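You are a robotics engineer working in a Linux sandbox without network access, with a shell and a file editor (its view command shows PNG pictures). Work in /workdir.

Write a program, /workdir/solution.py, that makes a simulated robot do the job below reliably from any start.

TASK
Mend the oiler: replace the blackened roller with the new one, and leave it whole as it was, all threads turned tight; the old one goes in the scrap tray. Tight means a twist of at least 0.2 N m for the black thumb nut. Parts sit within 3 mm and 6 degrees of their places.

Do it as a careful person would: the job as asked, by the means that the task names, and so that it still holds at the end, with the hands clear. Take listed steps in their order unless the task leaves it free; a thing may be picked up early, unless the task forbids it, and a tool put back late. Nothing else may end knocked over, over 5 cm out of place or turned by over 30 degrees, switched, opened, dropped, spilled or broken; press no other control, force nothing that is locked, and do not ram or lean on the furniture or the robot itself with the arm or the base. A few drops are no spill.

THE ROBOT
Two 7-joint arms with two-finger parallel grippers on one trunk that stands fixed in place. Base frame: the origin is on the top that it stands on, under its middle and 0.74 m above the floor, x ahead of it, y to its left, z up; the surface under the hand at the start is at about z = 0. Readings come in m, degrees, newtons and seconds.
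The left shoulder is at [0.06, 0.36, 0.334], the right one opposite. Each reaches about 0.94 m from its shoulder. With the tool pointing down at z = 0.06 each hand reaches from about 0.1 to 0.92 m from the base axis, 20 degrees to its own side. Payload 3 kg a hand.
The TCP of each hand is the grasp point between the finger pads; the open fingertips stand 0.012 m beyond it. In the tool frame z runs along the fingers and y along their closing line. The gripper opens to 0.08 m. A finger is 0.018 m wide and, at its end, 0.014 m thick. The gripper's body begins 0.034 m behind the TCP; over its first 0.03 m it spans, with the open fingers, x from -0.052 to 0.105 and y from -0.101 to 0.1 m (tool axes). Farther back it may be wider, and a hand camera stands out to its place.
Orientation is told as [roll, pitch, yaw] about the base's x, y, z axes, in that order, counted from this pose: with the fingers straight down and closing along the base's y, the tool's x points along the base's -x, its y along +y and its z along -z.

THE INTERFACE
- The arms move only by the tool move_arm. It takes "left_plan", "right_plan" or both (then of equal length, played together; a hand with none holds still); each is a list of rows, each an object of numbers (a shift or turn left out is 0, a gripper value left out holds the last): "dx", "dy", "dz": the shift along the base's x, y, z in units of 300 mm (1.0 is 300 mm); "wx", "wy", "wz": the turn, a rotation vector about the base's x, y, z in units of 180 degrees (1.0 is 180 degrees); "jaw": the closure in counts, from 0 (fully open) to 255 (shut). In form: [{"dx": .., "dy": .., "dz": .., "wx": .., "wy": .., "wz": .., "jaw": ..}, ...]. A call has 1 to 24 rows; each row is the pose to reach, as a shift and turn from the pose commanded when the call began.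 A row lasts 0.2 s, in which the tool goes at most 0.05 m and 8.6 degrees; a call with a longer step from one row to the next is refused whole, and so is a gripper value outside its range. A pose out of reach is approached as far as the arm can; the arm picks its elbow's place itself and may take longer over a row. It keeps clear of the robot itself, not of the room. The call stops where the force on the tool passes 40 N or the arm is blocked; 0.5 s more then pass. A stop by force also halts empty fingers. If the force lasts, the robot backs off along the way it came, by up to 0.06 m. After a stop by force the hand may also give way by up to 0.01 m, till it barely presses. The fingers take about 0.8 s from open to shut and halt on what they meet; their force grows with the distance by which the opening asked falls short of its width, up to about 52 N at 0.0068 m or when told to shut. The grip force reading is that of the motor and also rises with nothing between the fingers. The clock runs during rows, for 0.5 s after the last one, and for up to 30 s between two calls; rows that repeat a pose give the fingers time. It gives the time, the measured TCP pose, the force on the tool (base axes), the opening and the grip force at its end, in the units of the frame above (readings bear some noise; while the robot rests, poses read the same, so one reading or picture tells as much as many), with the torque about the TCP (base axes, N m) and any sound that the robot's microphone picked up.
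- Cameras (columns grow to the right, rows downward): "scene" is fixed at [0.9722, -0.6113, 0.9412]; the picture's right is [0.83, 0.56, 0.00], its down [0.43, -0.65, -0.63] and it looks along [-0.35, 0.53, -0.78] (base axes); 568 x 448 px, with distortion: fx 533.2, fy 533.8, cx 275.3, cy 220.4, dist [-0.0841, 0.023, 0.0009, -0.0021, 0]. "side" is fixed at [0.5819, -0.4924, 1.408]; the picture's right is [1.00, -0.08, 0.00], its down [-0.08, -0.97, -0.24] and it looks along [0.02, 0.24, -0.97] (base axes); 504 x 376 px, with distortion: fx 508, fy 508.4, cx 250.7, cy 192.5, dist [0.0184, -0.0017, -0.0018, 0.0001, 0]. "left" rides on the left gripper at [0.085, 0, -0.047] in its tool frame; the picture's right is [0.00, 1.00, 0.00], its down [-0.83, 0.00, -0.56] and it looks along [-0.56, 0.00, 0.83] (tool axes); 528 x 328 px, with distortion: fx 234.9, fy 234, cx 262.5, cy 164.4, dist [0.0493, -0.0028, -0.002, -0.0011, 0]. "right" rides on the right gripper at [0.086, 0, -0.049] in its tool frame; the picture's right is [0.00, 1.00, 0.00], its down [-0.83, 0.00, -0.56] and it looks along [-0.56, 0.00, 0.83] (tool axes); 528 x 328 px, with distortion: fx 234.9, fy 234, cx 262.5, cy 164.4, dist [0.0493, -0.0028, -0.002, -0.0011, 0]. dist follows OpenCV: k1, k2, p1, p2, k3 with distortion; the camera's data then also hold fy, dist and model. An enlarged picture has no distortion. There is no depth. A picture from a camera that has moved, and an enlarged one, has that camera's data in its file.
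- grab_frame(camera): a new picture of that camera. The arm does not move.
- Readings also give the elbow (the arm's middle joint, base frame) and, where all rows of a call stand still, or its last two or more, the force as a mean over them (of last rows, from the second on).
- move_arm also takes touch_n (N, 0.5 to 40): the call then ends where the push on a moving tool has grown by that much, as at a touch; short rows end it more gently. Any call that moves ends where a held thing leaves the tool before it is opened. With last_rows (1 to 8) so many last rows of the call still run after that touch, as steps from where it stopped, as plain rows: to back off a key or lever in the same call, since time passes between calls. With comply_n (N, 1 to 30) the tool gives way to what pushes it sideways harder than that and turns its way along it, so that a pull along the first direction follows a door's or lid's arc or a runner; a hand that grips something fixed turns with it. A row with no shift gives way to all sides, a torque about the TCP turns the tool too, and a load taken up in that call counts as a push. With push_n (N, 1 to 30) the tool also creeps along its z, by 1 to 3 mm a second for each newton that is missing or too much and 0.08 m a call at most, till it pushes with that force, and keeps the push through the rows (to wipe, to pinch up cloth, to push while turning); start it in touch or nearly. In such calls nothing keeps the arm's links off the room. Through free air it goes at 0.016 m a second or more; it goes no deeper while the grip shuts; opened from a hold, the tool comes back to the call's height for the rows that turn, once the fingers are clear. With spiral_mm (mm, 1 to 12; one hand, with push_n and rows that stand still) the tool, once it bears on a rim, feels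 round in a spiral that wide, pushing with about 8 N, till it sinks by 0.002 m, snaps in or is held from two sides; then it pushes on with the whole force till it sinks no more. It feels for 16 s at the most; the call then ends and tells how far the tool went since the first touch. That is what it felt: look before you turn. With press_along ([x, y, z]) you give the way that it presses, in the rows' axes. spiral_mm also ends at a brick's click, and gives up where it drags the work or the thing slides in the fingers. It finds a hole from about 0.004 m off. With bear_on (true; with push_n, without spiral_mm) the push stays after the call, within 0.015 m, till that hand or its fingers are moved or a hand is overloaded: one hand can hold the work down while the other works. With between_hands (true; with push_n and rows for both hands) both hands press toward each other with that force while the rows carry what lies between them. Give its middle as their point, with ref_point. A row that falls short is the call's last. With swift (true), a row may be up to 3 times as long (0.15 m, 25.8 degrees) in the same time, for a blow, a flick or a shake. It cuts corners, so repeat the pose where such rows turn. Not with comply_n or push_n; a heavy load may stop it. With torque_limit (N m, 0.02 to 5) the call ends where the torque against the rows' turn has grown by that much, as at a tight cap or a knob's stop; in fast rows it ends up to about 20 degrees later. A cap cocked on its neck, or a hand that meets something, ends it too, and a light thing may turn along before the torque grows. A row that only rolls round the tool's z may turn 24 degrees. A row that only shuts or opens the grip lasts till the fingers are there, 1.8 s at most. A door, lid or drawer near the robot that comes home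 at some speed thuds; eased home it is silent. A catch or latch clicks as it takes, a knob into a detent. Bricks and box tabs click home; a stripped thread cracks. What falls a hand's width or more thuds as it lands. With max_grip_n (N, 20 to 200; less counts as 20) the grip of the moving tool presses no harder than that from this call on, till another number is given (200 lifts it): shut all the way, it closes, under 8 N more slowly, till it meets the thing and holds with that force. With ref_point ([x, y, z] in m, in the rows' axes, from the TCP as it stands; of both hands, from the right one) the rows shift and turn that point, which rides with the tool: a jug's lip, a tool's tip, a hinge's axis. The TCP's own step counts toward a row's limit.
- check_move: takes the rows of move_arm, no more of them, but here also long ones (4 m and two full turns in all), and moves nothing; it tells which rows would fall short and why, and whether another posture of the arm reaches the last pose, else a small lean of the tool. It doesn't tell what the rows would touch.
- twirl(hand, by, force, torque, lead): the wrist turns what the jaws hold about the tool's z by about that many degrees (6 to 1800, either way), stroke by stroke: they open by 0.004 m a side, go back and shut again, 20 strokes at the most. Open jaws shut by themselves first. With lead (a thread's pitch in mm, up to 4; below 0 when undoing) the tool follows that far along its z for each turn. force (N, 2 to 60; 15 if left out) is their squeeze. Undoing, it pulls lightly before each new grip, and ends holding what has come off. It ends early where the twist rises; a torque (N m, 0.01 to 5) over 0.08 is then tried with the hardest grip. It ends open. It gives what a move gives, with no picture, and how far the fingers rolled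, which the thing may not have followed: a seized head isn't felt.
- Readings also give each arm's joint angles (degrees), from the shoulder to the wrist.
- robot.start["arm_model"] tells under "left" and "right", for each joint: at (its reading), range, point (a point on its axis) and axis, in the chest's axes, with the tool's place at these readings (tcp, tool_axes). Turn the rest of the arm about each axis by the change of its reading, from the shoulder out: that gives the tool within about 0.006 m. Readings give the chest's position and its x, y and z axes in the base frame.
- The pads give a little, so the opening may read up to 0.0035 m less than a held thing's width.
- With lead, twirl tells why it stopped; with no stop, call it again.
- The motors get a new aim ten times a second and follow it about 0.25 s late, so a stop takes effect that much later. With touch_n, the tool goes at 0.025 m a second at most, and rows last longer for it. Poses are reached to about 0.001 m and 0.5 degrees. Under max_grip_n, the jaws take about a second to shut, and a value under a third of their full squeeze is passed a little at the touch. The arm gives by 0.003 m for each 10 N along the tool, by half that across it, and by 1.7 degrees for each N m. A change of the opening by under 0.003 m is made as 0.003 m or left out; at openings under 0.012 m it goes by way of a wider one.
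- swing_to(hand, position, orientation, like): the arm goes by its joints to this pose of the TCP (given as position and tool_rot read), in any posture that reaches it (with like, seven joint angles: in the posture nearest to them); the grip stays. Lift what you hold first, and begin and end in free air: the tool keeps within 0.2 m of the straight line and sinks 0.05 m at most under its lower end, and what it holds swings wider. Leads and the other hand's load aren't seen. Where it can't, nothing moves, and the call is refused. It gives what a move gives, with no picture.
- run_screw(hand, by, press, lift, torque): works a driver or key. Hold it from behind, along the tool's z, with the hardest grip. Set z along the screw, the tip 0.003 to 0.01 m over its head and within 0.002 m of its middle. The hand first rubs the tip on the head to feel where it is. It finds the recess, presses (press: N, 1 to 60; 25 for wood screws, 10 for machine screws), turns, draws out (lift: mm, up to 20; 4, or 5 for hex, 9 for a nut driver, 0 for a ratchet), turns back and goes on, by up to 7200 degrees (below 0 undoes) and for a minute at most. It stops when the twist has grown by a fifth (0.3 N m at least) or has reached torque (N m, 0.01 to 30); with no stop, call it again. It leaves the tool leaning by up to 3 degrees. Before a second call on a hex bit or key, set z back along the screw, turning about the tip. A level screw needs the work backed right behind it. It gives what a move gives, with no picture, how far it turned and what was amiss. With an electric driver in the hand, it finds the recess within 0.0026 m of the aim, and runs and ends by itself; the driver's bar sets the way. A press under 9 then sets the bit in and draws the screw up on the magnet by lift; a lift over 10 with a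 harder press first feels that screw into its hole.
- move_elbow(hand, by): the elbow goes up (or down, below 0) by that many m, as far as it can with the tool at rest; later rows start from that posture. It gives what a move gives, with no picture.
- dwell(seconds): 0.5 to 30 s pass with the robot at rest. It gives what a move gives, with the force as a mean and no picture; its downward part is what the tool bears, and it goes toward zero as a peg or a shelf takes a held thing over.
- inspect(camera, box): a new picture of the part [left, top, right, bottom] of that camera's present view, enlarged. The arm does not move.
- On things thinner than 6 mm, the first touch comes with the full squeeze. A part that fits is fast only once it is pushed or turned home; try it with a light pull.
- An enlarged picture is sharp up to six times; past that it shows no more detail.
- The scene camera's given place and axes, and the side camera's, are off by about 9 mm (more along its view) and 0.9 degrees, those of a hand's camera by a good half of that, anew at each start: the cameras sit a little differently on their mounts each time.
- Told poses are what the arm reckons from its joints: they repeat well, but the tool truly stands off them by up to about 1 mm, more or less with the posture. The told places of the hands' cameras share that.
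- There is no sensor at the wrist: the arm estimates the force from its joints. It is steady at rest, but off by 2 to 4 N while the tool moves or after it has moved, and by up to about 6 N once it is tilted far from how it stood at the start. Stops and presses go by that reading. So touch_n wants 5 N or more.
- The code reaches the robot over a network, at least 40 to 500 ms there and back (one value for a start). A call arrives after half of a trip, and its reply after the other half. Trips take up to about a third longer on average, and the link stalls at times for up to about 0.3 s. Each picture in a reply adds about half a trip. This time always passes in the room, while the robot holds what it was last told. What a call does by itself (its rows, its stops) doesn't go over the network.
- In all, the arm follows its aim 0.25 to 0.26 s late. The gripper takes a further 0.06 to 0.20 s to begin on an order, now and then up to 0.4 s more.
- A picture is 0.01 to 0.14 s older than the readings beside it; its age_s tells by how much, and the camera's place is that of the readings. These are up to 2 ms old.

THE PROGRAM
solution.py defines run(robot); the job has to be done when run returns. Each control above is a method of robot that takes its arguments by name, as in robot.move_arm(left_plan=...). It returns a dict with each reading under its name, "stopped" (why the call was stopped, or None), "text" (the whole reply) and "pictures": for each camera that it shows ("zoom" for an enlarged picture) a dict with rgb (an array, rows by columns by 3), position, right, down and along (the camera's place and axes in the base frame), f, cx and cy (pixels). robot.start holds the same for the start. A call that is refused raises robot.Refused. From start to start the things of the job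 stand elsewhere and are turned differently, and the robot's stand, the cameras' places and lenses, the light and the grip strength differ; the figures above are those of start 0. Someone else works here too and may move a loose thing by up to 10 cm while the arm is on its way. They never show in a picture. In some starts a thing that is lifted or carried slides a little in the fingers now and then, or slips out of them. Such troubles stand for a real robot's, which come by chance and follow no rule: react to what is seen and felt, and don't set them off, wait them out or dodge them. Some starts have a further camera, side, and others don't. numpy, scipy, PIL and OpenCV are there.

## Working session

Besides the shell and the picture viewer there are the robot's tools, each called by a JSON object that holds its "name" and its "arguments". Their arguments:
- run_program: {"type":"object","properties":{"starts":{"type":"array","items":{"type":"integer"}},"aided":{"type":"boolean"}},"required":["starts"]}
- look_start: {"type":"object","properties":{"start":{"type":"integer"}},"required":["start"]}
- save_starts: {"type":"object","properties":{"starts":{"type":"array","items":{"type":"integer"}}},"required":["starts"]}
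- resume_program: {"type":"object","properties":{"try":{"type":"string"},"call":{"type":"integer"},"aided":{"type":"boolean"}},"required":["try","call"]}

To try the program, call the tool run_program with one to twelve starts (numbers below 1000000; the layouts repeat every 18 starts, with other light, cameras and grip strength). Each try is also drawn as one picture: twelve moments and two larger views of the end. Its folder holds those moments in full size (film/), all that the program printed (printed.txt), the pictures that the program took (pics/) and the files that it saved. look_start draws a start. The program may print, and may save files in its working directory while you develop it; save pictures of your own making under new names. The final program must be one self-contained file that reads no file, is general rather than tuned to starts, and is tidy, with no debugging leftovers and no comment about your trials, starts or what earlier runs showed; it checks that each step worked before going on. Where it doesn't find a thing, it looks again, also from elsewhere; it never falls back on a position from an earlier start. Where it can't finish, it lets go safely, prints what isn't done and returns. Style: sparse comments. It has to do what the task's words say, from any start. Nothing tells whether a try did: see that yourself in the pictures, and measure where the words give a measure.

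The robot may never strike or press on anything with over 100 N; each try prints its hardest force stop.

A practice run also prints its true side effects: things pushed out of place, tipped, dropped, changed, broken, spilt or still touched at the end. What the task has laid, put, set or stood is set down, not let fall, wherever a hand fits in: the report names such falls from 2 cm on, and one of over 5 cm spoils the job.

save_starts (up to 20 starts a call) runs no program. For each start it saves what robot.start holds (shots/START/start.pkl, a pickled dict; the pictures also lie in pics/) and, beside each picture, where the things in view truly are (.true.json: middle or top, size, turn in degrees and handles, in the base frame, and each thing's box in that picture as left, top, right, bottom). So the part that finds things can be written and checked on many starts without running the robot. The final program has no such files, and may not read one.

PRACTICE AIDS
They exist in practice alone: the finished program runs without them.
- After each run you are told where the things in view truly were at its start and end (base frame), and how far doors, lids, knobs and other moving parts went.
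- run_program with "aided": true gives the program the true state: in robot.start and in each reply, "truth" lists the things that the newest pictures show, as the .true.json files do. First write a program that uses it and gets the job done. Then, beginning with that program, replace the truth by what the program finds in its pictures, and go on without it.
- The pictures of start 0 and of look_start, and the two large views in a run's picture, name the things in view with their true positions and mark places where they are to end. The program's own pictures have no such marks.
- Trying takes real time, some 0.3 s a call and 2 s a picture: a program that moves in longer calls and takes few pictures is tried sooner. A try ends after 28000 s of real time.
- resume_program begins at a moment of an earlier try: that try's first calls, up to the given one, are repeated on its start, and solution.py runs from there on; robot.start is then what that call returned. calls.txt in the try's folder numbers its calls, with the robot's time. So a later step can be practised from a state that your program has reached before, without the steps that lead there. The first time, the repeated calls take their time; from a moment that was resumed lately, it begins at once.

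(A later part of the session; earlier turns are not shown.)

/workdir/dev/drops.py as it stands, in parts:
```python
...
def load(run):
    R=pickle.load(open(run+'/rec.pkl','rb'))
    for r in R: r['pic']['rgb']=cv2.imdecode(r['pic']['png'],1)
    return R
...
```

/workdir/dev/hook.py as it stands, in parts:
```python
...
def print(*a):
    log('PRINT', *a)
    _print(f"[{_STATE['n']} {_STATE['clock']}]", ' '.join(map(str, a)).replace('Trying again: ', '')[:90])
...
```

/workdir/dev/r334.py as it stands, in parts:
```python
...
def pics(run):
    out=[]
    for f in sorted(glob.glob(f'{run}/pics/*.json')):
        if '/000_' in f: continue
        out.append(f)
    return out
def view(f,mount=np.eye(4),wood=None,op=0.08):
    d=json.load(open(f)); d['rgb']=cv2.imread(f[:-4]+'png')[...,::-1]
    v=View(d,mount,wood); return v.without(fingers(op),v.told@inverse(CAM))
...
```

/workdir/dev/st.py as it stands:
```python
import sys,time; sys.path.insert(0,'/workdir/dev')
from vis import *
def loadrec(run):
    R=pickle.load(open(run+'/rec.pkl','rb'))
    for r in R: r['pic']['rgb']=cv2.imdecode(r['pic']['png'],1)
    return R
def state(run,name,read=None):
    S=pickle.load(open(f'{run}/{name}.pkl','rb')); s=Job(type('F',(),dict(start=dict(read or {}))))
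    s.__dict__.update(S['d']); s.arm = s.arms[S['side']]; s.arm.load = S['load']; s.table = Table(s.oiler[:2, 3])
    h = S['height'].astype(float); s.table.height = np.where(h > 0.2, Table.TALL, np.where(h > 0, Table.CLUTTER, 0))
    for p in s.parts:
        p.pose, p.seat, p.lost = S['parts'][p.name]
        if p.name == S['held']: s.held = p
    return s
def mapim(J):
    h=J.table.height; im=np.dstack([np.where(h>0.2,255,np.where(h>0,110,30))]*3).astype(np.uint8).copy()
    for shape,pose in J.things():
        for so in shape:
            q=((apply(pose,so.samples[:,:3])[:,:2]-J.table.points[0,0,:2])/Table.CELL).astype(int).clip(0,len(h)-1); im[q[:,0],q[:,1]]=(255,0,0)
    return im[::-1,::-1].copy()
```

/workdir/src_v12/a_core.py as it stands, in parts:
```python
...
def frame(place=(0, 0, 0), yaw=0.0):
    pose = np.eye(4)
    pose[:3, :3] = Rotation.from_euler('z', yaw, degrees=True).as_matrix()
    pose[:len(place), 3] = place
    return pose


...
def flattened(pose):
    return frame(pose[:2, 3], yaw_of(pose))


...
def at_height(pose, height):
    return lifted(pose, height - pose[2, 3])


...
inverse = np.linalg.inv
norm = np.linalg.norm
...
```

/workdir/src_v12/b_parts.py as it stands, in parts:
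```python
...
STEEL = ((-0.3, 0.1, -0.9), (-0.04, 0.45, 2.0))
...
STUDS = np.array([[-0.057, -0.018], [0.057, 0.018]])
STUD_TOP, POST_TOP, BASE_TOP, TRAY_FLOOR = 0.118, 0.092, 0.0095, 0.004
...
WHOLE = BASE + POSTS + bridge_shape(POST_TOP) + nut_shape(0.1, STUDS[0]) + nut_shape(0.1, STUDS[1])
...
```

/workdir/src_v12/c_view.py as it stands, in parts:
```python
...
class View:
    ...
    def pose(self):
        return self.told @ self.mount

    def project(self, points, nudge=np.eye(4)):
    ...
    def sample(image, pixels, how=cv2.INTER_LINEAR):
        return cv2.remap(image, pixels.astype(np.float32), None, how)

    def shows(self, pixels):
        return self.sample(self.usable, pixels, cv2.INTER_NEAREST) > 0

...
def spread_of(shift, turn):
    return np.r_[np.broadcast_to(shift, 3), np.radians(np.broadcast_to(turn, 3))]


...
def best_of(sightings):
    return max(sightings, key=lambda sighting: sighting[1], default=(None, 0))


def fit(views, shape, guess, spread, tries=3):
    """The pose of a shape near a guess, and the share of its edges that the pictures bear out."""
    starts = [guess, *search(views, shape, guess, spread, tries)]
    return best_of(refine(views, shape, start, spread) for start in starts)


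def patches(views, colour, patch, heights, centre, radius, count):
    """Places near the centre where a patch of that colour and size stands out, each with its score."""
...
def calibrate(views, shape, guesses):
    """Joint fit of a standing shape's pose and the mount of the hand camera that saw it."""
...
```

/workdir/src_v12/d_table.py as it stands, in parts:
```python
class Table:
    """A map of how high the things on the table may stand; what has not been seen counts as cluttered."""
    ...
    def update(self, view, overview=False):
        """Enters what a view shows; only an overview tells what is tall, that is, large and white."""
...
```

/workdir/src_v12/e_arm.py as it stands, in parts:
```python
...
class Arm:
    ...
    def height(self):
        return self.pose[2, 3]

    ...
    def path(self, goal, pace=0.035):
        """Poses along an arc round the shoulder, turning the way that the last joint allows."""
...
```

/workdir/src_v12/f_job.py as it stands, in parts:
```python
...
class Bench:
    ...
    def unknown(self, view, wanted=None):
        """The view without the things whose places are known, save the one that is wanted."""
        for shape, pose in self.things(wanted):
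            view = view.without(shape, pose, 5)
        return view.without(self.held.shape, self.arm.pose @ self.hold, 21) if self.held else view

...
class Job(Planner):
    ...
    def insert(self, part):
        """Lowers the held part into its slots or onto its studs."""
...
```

View /tmp/b.png

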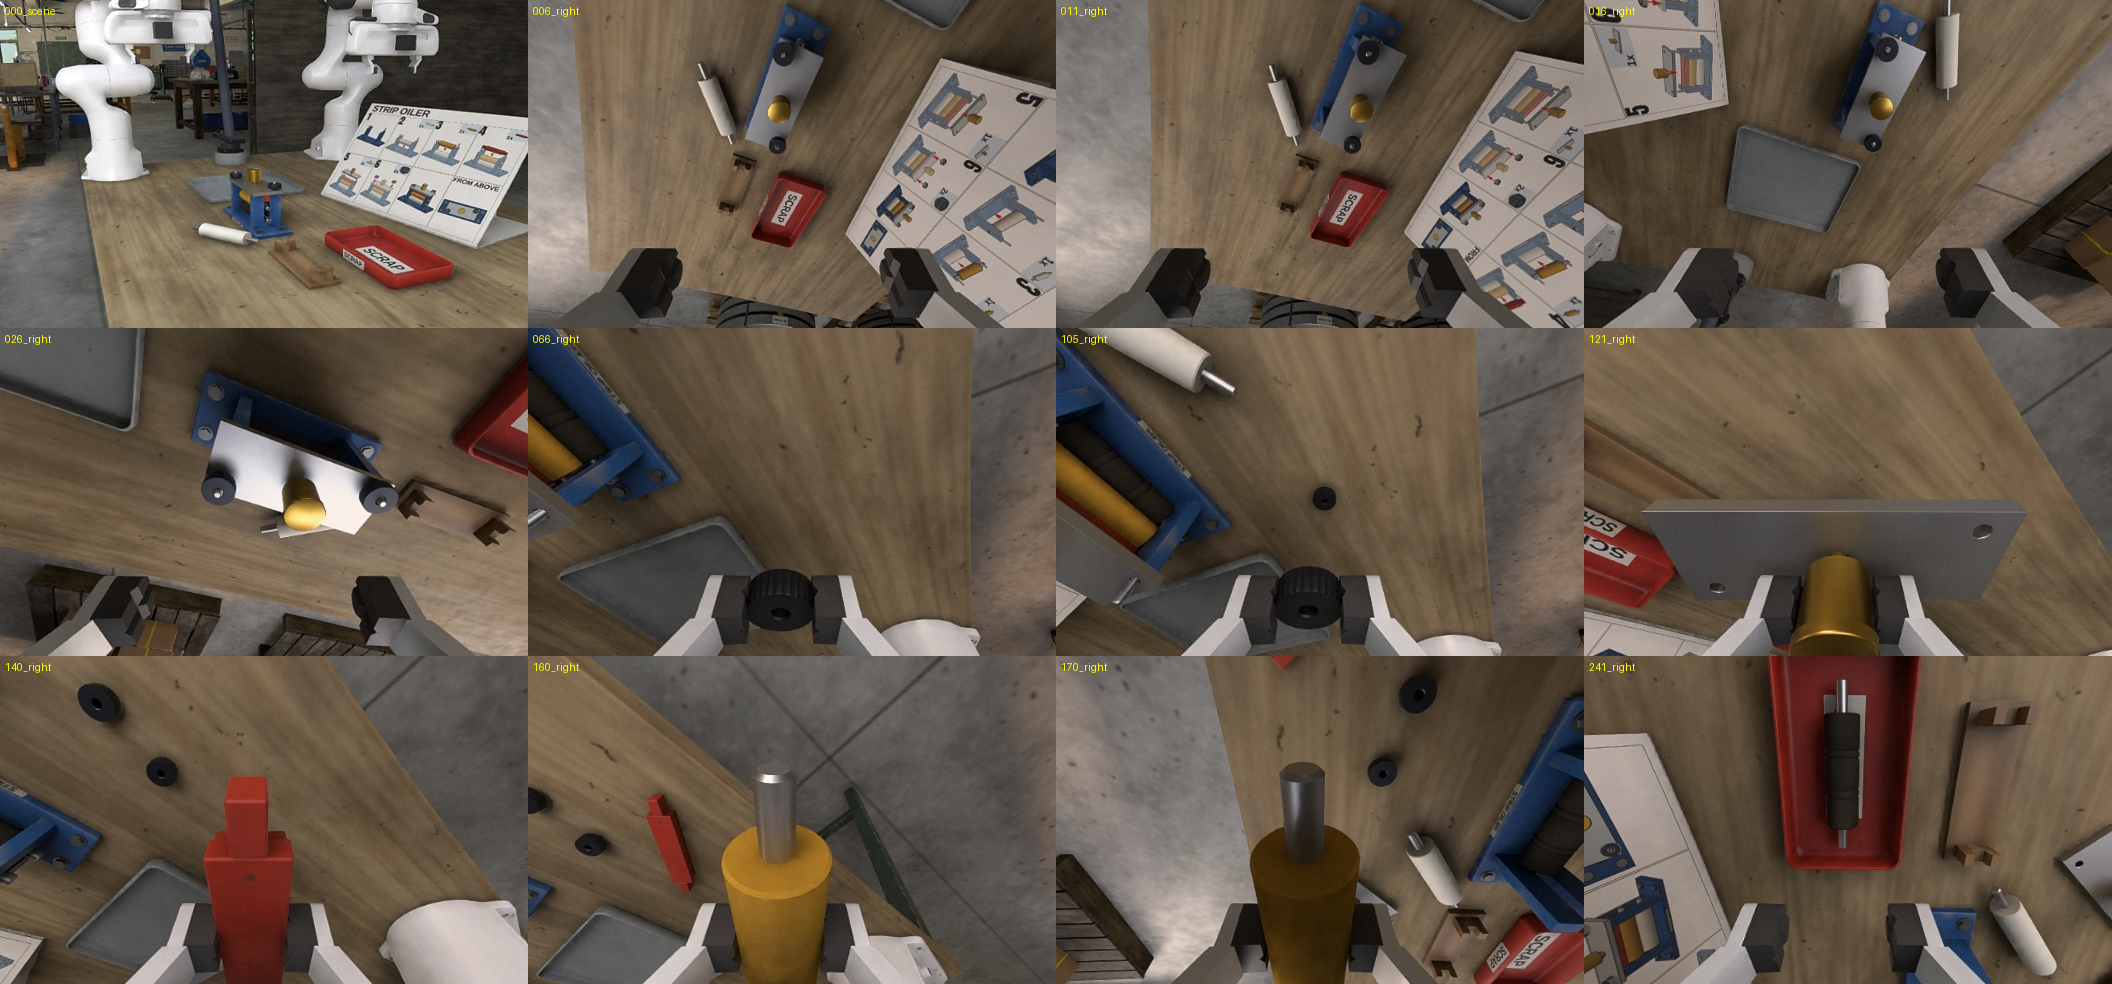

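```bash
cd /workdir; cat build.sh; wc -l src/*; cat dev/r334.py; cat dev/t_map2.py; cat dev/lib0.py | head -60; ls runs/058_start385/pics | head -14
```

```text
#!/bin/bash
cd /workdir; cat src/[a-z]_*.py > solution.py; for f in "$@"; do cat dev/$f.py >> solution.py; done; python -m py_compile solution.py && wc -l solution.py
  149 src/a_core.py
  121 src/b_parts.py
  258 src/c_view.py
   56 src/d_table.py
  194 src/e_arm.py
   64 src/e_grips.py
  698 src/f_job.py
 1540 total
import sys,glob,json,time; sys.path.insert(0,'/workdir/dev')
from st import *
_R=loadrec('runs/041_start220')[0]; CAM=inverse(hand_of(_R['read'],'right'))@View(_R['pic']).told
def pics(run):
    out=[]
    for f in sorted(glob.glob(f'{run}/pics/*.json')):
        if '/000_' in f: continue
        out.append(f)
    return out
def view(f,mount=np.eye(4),wood=None,op=0.08):
    d=json.load(open(f)); d['rgb']=cv2.imread(f[:-4]+'png')[...,::-1]
    v=View(d,mount,wood); return v.without(fingers(op),v.told@inverse(CAM))
if __name__=='__main__':
    RUN='runs/046_start334'; F=pics(RUN)[1:9]
    rough=frame((0.5,-0.145)); V=[view(f) for f in F]
    G=[fit([v],WHOLE,rough,spread_of((0.018,0.018,0.012),(0,0,3)),5)[0] for v in V]
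    oiler,mount,s=calibrate(V,WHOLE,G); print(fmt(oiler),fmt(mount),s,[v.wood.round(2) for v in V])
    J=state('runs/041_start220','state1'); J.oiler,J.mount,J.wood=oiler,mount,np.median([v.wood for v in V],0); J.snags=[]
    places = [(0, 0, z) for z in (0.015, 0.015, 0.045, 0.075, POST_TOP)] + [(*stud, 0.1) for stud in STUDS]
    for part, place in zip(J.parts, places): part.seat=oiler@frame(place); part.pose=part.seat; part.lost=False
    J.new.pose=frame((0.608,-0.248),5); J.tray.pose=frame((0.765,-0.03)); J.table=Table(oiler[:2,3])
    ims=[];top=[]
    for v in V[:4]:
        v.balance(J.wood)
        J.table.update(J.unknown(v),overview=True); ims.append(mapim(J))
        px=v.project(J.table.points); t=v.sample(v.tint,px)*v.shows(px)[...,None]
        top.append((128+t*[600,600,0]).clip(0,255).astype(np.uint8)[::-1,::-1,[0,1,1]])
    cv2.imwrite('/tmp/a.png',np.vstack([np.hstack(ims),np.hstack(top)])[...,::-1])
    v=V[0]
    for name,(x,y) in dict(wood=(60,120),wood2=(400,200),floor=(150,215),floor2=(250,250),floor3=(480,270)).items():
        r,g,b=np.log(v.smooth[y-4:y+4,x-4:x+4].mean((0,1))+4); print(name,np.round([r-g,b-g,g],2),v.tint[y-4:y+4,x-4:x+4].mean((0,1)).round(2))
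import sys; sys.path.insert(0,'/workdir/dev')
from t_park import *
ims=[]
for s in map(int,sys.argv[1:]):
    J,R=job_for(s); J.table=Table(J.oiler[:2,3]); row=[]
    for tags in (('high0','high1','high2','high3'),('roller',)):
        for r in R:
            if r['tag'] in tags:
                v=J.beside_oiler(mkview(r,J.mount)).without(ROLLER,J.new.pose,5); J.table.update(v)
        im=np.where(J.table.height==0,200,60).astype(np.uint8)
        P=apply(J.new.pose,lattice(np.arange(-.09,.09,.001),np.arange(-.06,.06,.001),[0])).reshape(180,120,3)
        q=((P[...,:2]-J.table.points[0,0,:2])/J.table.CELL)[...,::-1]
        a=np.dstack([View.sample(im,q,cv2.INTER_NEAREST)]*3).copy()
        cv2.rectangle(a,(45,42),(75,138),(0,255,0)); cv2.rectangle(a,(24,42),(96,138),(255,0,0)); row.append(a)
        g=J.plan_grasp(J.new,True); m=J.margin(J.new.pose@g,J.new,J.obstacles(J.new.pose[:2,3],0.17,J.new)); print(s,gs(g),round(m*1000),end=' | ')
    row.append(View.sample(v.rgb,v.project(P))); ims.append(np.hstack(row))
mont(ims,4,1.05)
import numpy as np, cv2, pickle
from scipy.spatial.transform import Rotation as Rot
R0 = np.diag([-1.0, 1.0, -1.0])
def rot_of(rpy): return Rot.from_euler('xyz', rpy, degrees=True).as_matrix() @ R0
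def rpy_of(R): return Rot.from_matrix(R @ R0.T).as_euler('xyz', degrees=True)
class Arm:
    def __init__(s, robot, hand):
        s.robot, s.hand = robot, hand
        s.last = robot.start
        s.sync()
    def sync(s):
        s.p = np.array(s.last[s.hand+'_position'], float); s.R = rot_of(s.last[s.hand+'_tool_rot'])
    @property
    def pos(s): return np.array(s.last[s.hand+'_position'], float)
    def goto(s, p=None, R=None, step=0.04, ang=8.0, jaw=None, hold=0, **kw):
        p = s.p if p is None else np.array(p, float); R = s.R if R is None else R
        rv = Rot.from_matrix(R @ s.R.T).as_rotvec()
        n = max(1, int(np.ceil(max(np.linalg.norm(p-s.p)/step, np.degrees(np.linalg.norm(rv))/ang))))
        d = (p-s.p)/n; w = rv/n
        while n > 0:
            k = min(n, 24-hold); n -= k
            rows = []
            for i in list(range(1, k+1)) + ([k]*hold if n == 0 else []):
                r = dict(zip(('dx','dy','dz','wx','wy','wz'), map(float, list(d*i/0.3)+list(w*i/np.pi))))
                if jaw is not None: r['jaw'] = jaw
                rows.append(r)
            s.last = s.robot.move_arm(**{s.hand+'_plan': rows}, **kw)
            if s.last['stopped']:
                s.sync(); return s.last
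            s.p = s.p + d*k; s.R = Rot.from_rotvec(w*k).as_matrix() @ s.R
        return s.last
def jaw(w): return int(round(np.clip(255*(1-w/0.08),0,255)))
def show(tag, r, h='right'):
    t = r['text'].split('\n')
    extra = [l for l in t if not l.startswith(('left_','right_','chest','clock','right joints','left joints'))]
    print(tag, r.get('clock'), r.get(h+'_position'), r.get(h+'_tool_rot'), 'F', r.get(h+'_ft_force'), 'T', r.get(h+'_ft_torque'), 'op', r.get(h+'_opening'), r.get(h+'_finger_force'), 'stop', (r['stopped'] or '')[:75], [e[:80] for e in extra if not e.startswith('stopped')])
def truth(robot, names, cam='right'):
    r = robot.grab_frame(camera=cam)
    for t in r['truth']:
        if any(n in t['name'] for n in names): print('   TRUE', t['name'], t.get('centre'), t['yaw'], t.get('tilt'), t.get('foot_top_z'))
    return r
def down(yaw): return rot_of([0,0,yaw])
def roll(a, deg, dz=0, pre=None, post=None, **kw):
    n = int(np.ceil(abs(deg)/23.9))
    rows = [] if pre is None else [{'jaw':pre}]
    rows += [{'wz':deg*i/n/180,'dz':dz*i/n/0.3} for i in range(1,n+1)]
    if post is not None: rows += [dict(rows[-1]), dict(rows[-1], jaw=post)]
    a.last = a.robot.move_arm(**{a.hand+'_plan':rows}, **kw)
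    if a.last['stopped']: a.sync()
    else:
        a.p = a.p+[0,0,dz]; a.R = Rot.from_euler('z',deg,degrees=True).as_matrix()@a.R
    return a.last
def yaw_now(a): return (rpy_of(a.R)[2]+110)%360-110
def turn_to(a, yaw):
    d = yaw-yaw_now(a)
    if abs(d)>0.5: roll(a, d)
    a.goto(R=down(yaw))
def tz(robot, box=None, cam='right'):
    robot.inspect(camera=cam, box=box or [132,82,396,246])
def undo(robot, a, N):
000_left.json
000_left.png
000_right.json
000_right.png
000_scene.json
000_scene.png
000_side.json
000_side.png
006_right.json
006_right.png
009_right.json
009_right.png
011_right.json
011_right.png
```

```bash
cd /workdir; cat dev/st.py | head -40; cat > dev/edge.py <<'E'
import sys,os,pickle; sys.path.insert(0,'/workdir/dev')
from r334 import *
from multiprocessing import Pool
def survey(run):
    name='/tmp/sv_'+os.path.basename(run)+'.pkl'
    if os.path.exists(name): return pickle.load(open(name,'rb'))
    F=pics(run)[:12]
    hands=[view(f).told@inverse(CAM) for f in F]
    k=next(i for i in range(len(F)-7) if all(h[2,3]>0.3 for h in hands[i:i+4]) and all(h[2,3]<0.25 for h in hands[i+4:i+8]))
    F=F[k:k+8]; V=[view(f) for f in F]
    centre=np.mean([h[:2,3] for h in hands[k:k+8]],0)
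    rough,_=best_of(fit([v],WHOLE,at_height(g,0),spread_of((0.015,0.015,0.012),(0,0,6))) for v in V[:2] for g,_ in patches([v],STEEL,(0.07,0.028),[0.1],centre,0.1,2))
    rough=flattened(rough)
    G=[fit([v],WHOLE,rough,spread_of((0.018,0.018,0.012),(0,0,3)),5) for v in V]
    W=[v for v,g in zip(V,G) if g[1]>0.55]
    oiler,mount,s=calibrate(W,WHOLE,[g[0] for g in G if g[1]>0.55])
    out=dict(F=F,oiler=oiler,mount=mount,wood=np.median([v.wood for v in W],0))
    pickle.dump(out,open(name,'wb')); return out
def safe(run):
    try: return survey(run)
    except Exception as e: print(run,repr(e))
if __name__=='__main__':
    runs=sorted(d for r in sys.argv[1:] for d in glob.glob(f'runs/{r}*'))
    with Pool(os.cpu_count()) as p: print(sum(x is not None for x in p.map(safe,runs,1)),len(runs))
E
nproc; time OMP_NUM_THREADS=1 OPENBLAS_NUM_THREADS=1 timeout 560 python3 dev/edge.py 058 053 054 046
```

```text
import sys,time; sys.path.insert(0,'/workdir/dev')
from vis import *
def loadrec(run):
    R=pickle.load(open(run+'/rec.pkl','rb'))
    for r in R: r['pic']['rgb']=cv2.imdecode(r['pic']['png'],1)
    return R
def state(run,name,read=None):
    S=pickle.load(open(f'{run}/{name}.pkl','rb')); s=Job(type('F',(),dict(start=dict(read or {}))))
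    s.__dict__.update(S['d']); s.arm = s.arms[S['side']]; s.arm.load = S['load']; s.table = Table(s.oiler[:2, 3])
    h = S['height'].astype(float); s.table.height = np.where(h > 0.2, Table.TALL, np.where(h > 0, Table.CLUTTER, 0))
    for p in s.parts:
        p.pose, p.seat, p.lost = S['parts'][p.name]
        if p.name == S['held']: s.held = p
    return s
def mapim(J):
    h=J.table.height; im=np.dstack([np.where(h>0.2,255,np.where(h>0,110,30))]*3).astype(np.uint8).copy()
    for shape,pose in J.things():
        for so in shape:
            q=((apply(pose,so.samples[:,:3])[:,:2]-J.table.points[0,0,:2])/Table.CELL).astype(int).clip(0,len(h)-1); im[q[:,0],q[:,1]]=(255,0,0)
    return im[::-1,::-1].copy()
2
48 48
real	3m31.708s
user	5m19.230s
sys	0m32.593s
```

```bash
cd /workdir; cat > dev/edge2.py <<'E'
import sys; sys.path.insert(0,'/workdir/dev')
from edge import *
def job(run):
    S=survey(run); J=state('runs/041_start220','state1'); J.oiler,J.mount,J.wood=S['oiler'],S['mount'],S['wood']; J.snags=[]; J.held=None
    places = [(0, 0, z) for z in (0.015, 0.015, 0.045, 0.075, POST_TOP)] + [(*stud, 0.1) for stud in STUDS]
    for part, place in zip(J.parts, places): part.seat=J.oiler@frame(place); part.pose=part.seat; part.lost=False
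    J.new.pose=J.tray.pose=None; J.table=Table(J.oiler[:2,3])
    V=[view(f,J.mount,J.wood) for f in S['F']]
    return J,V
def bare(T):
    _, labels = cv2.connectedComponents((T.height == 0).astype(np.uint8))
    return labels == 1 + np.bincount(labels.ravel(), minlength=2)[1:].argmax()
def ortho(J,V):
    acc=np.zeros((*J.table.height.shape,3)); n=np.zeros(J.table.height.shape)
    for v in V[:4]:
        px=v.project(J.table.points); s=v.shows(px)&(norm(J.table.points[...,:2]-v.pose[:2,3],axis=2)<1.9*v.pose[2,3])
        acc+=v.sample(v.rgb,px)*s[...,None]; n+=s
    return (acc/np.maximum(n,1)[...,None]*1.3).clip(0,255).astype(np.uint8)
def draw(J,V,name):
    im=ortho(J,V).copy()
    for c in cv2.findContours(bare(J.table).astype(np.uint8),cv2.RETR_LIST,cv2.CHAIN_APPROX_SIMPLE)[0]: cv2.polylines(im,[c],True,(0,255,0))
    im=im[::-1,::-1].copy(); cv2.putText(im,name,(5,20),0,0.6,(255,255,0),2); return im
if __name__=='__main__':
    runs=sorted(d for r in sys.argv[1:] for d in glob.glob(f'runs/{r}*')); ims=[]
    for run in runs:
        J,V=job(run)
        for v in V[:4]: J.table.update(J.unknown(v),overview=True)
        ims.append(draw(J,V,run[-3:]))
    while len(ims)%4: ims.append(ims[0]*0)
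    cv2.imwrite('/tmp/a.png',np.vstack([np.hstack(ims[k:k+4]) for k in range(0,len(ims),4)])[...,::-1])
E
python3 dev/edge2.py 058
```

```text
(no output)
```

View /tmp/a.png

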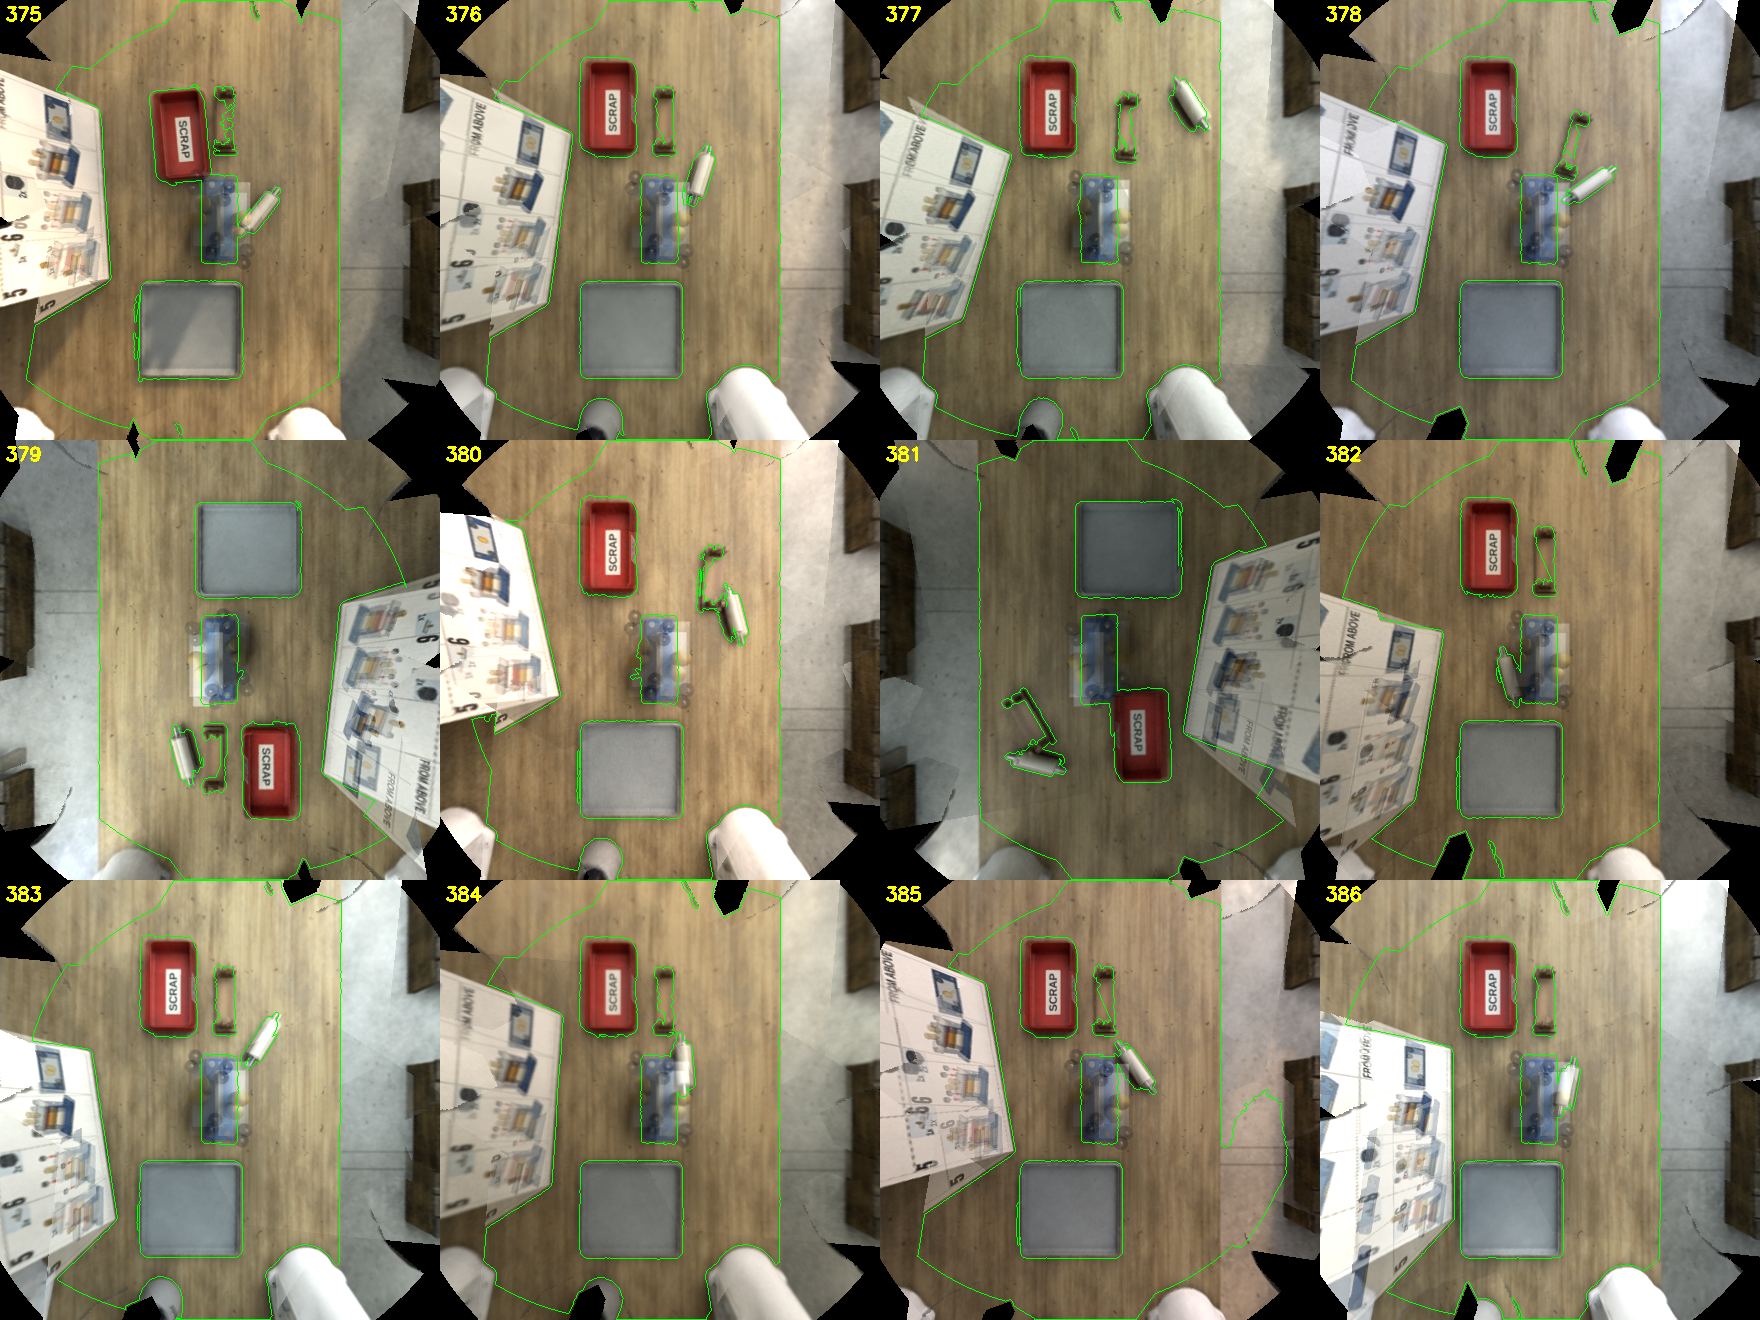

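```bash
cd /workdir; python3 dev/edge2.py 053 054 046; python3 -c "
import cv2; im=cv2.imread('/tmp/a.png'); im=cv2.resize(im,None,fx=0.6,fy=0.6,interpolation=cv2.INTER_AREA); h=im.shape[0]//9
import numpy as np
rows=[im[k*h:(k+1)*h] for k in range(9)]+[im[:h]*0]
cv2.imwrite('/tmp/a.png',np.hstack([np.vstack(rows[:5]),np.vstack(rows[5:])]))"; cat dev/drops.py; cat runs/*_start367/printed.txt; cat runs/*_start322/printed.txt | head -20; ls -d runs/*_start367 runs/*_start322
```

```text
import sys; sys.path.insert(0,'/workdir/dev')
from vis import *
def load(run):
    R=pickle.load(open(run+'/rec.pkl','rb'))
    for r in R: r['pic']['rgb']=cv2.imdecode(r['pic']['png'],1)
    return R
def cases(kind, pat='/workdir/runs/014_start*'):
    for run in sorted(_g.glob(pat)):
        R=load(run)
        for name in dict.fromkeys(r['tag'].split('/')[1] for r in R if 'target' in r):
            if kind in name:
                rs=[r for r in R if r['tag'].startswith(f'drop/{name}/') and 'target' in r]
                yield run[-2:], name, rs
import glob as _g
if __name__=='__main__':
    ims=[]; W=int(sys.argv[2]); S=float(sys.argv[3]); idx=list(map(int,sys.argv[4].split(',')))
    for s,name,rs in cases(sys.argv[1]):
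        t=rs[0]['target']
        for r in [rs[i] for i in idx if i<len(rs)]:
            v=mkview(r,r['mount'],r['wood']); c=v.project(np.array(t['centre']))
            im=cv2.resize(cv2.getRectSubPix(r['pic']['rgb'],(W,W),tuple(map(float,c))),None,fx=S,fy=S,interpolation=cv2.INTER_CUBIC)
            im=(255*(im/255.)**0.75).astype(np.uint8)
            cv2.putText(im,f"{s} t{t['tilt']}",(2,12),0,0.45,(0,255,0),1); ims.append(im)
    mont(ims,int(sys.argv[5]))
Trying again: the part slipped out of the fingers
Stopped, as the first thumb nut was not found. Not done: take off the first thumb nut, take off the second thumb nut, take off the bridge, take off the wick bar, take off the yellow roller, scrap the blackened roller, put in the new roller, put in the yellow roller, put in the wick bar, put in the bridge, fasten the second thumb nut, fasten the first thumb nut
end 410 916.6
[73 458.3] the new roller is no longer seen in its place
end 109 534.7
Trying again: the part slipped out of the fingers
Stopped, as the first thumb nut was not found. Not done: take off the first thumb nut, take off the second thumb nut, take off the bridge, take off the wick bar, take off the yellow roller, scrap the blackened roller, put in the new roller, put in the yellow roller, put in the wick bar, put in the bridge, fasten the second thumb nut, fasten the first thumb nut
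runs/044_start322
runs/054_start367
runs/055_start367
runs/057_start367
```

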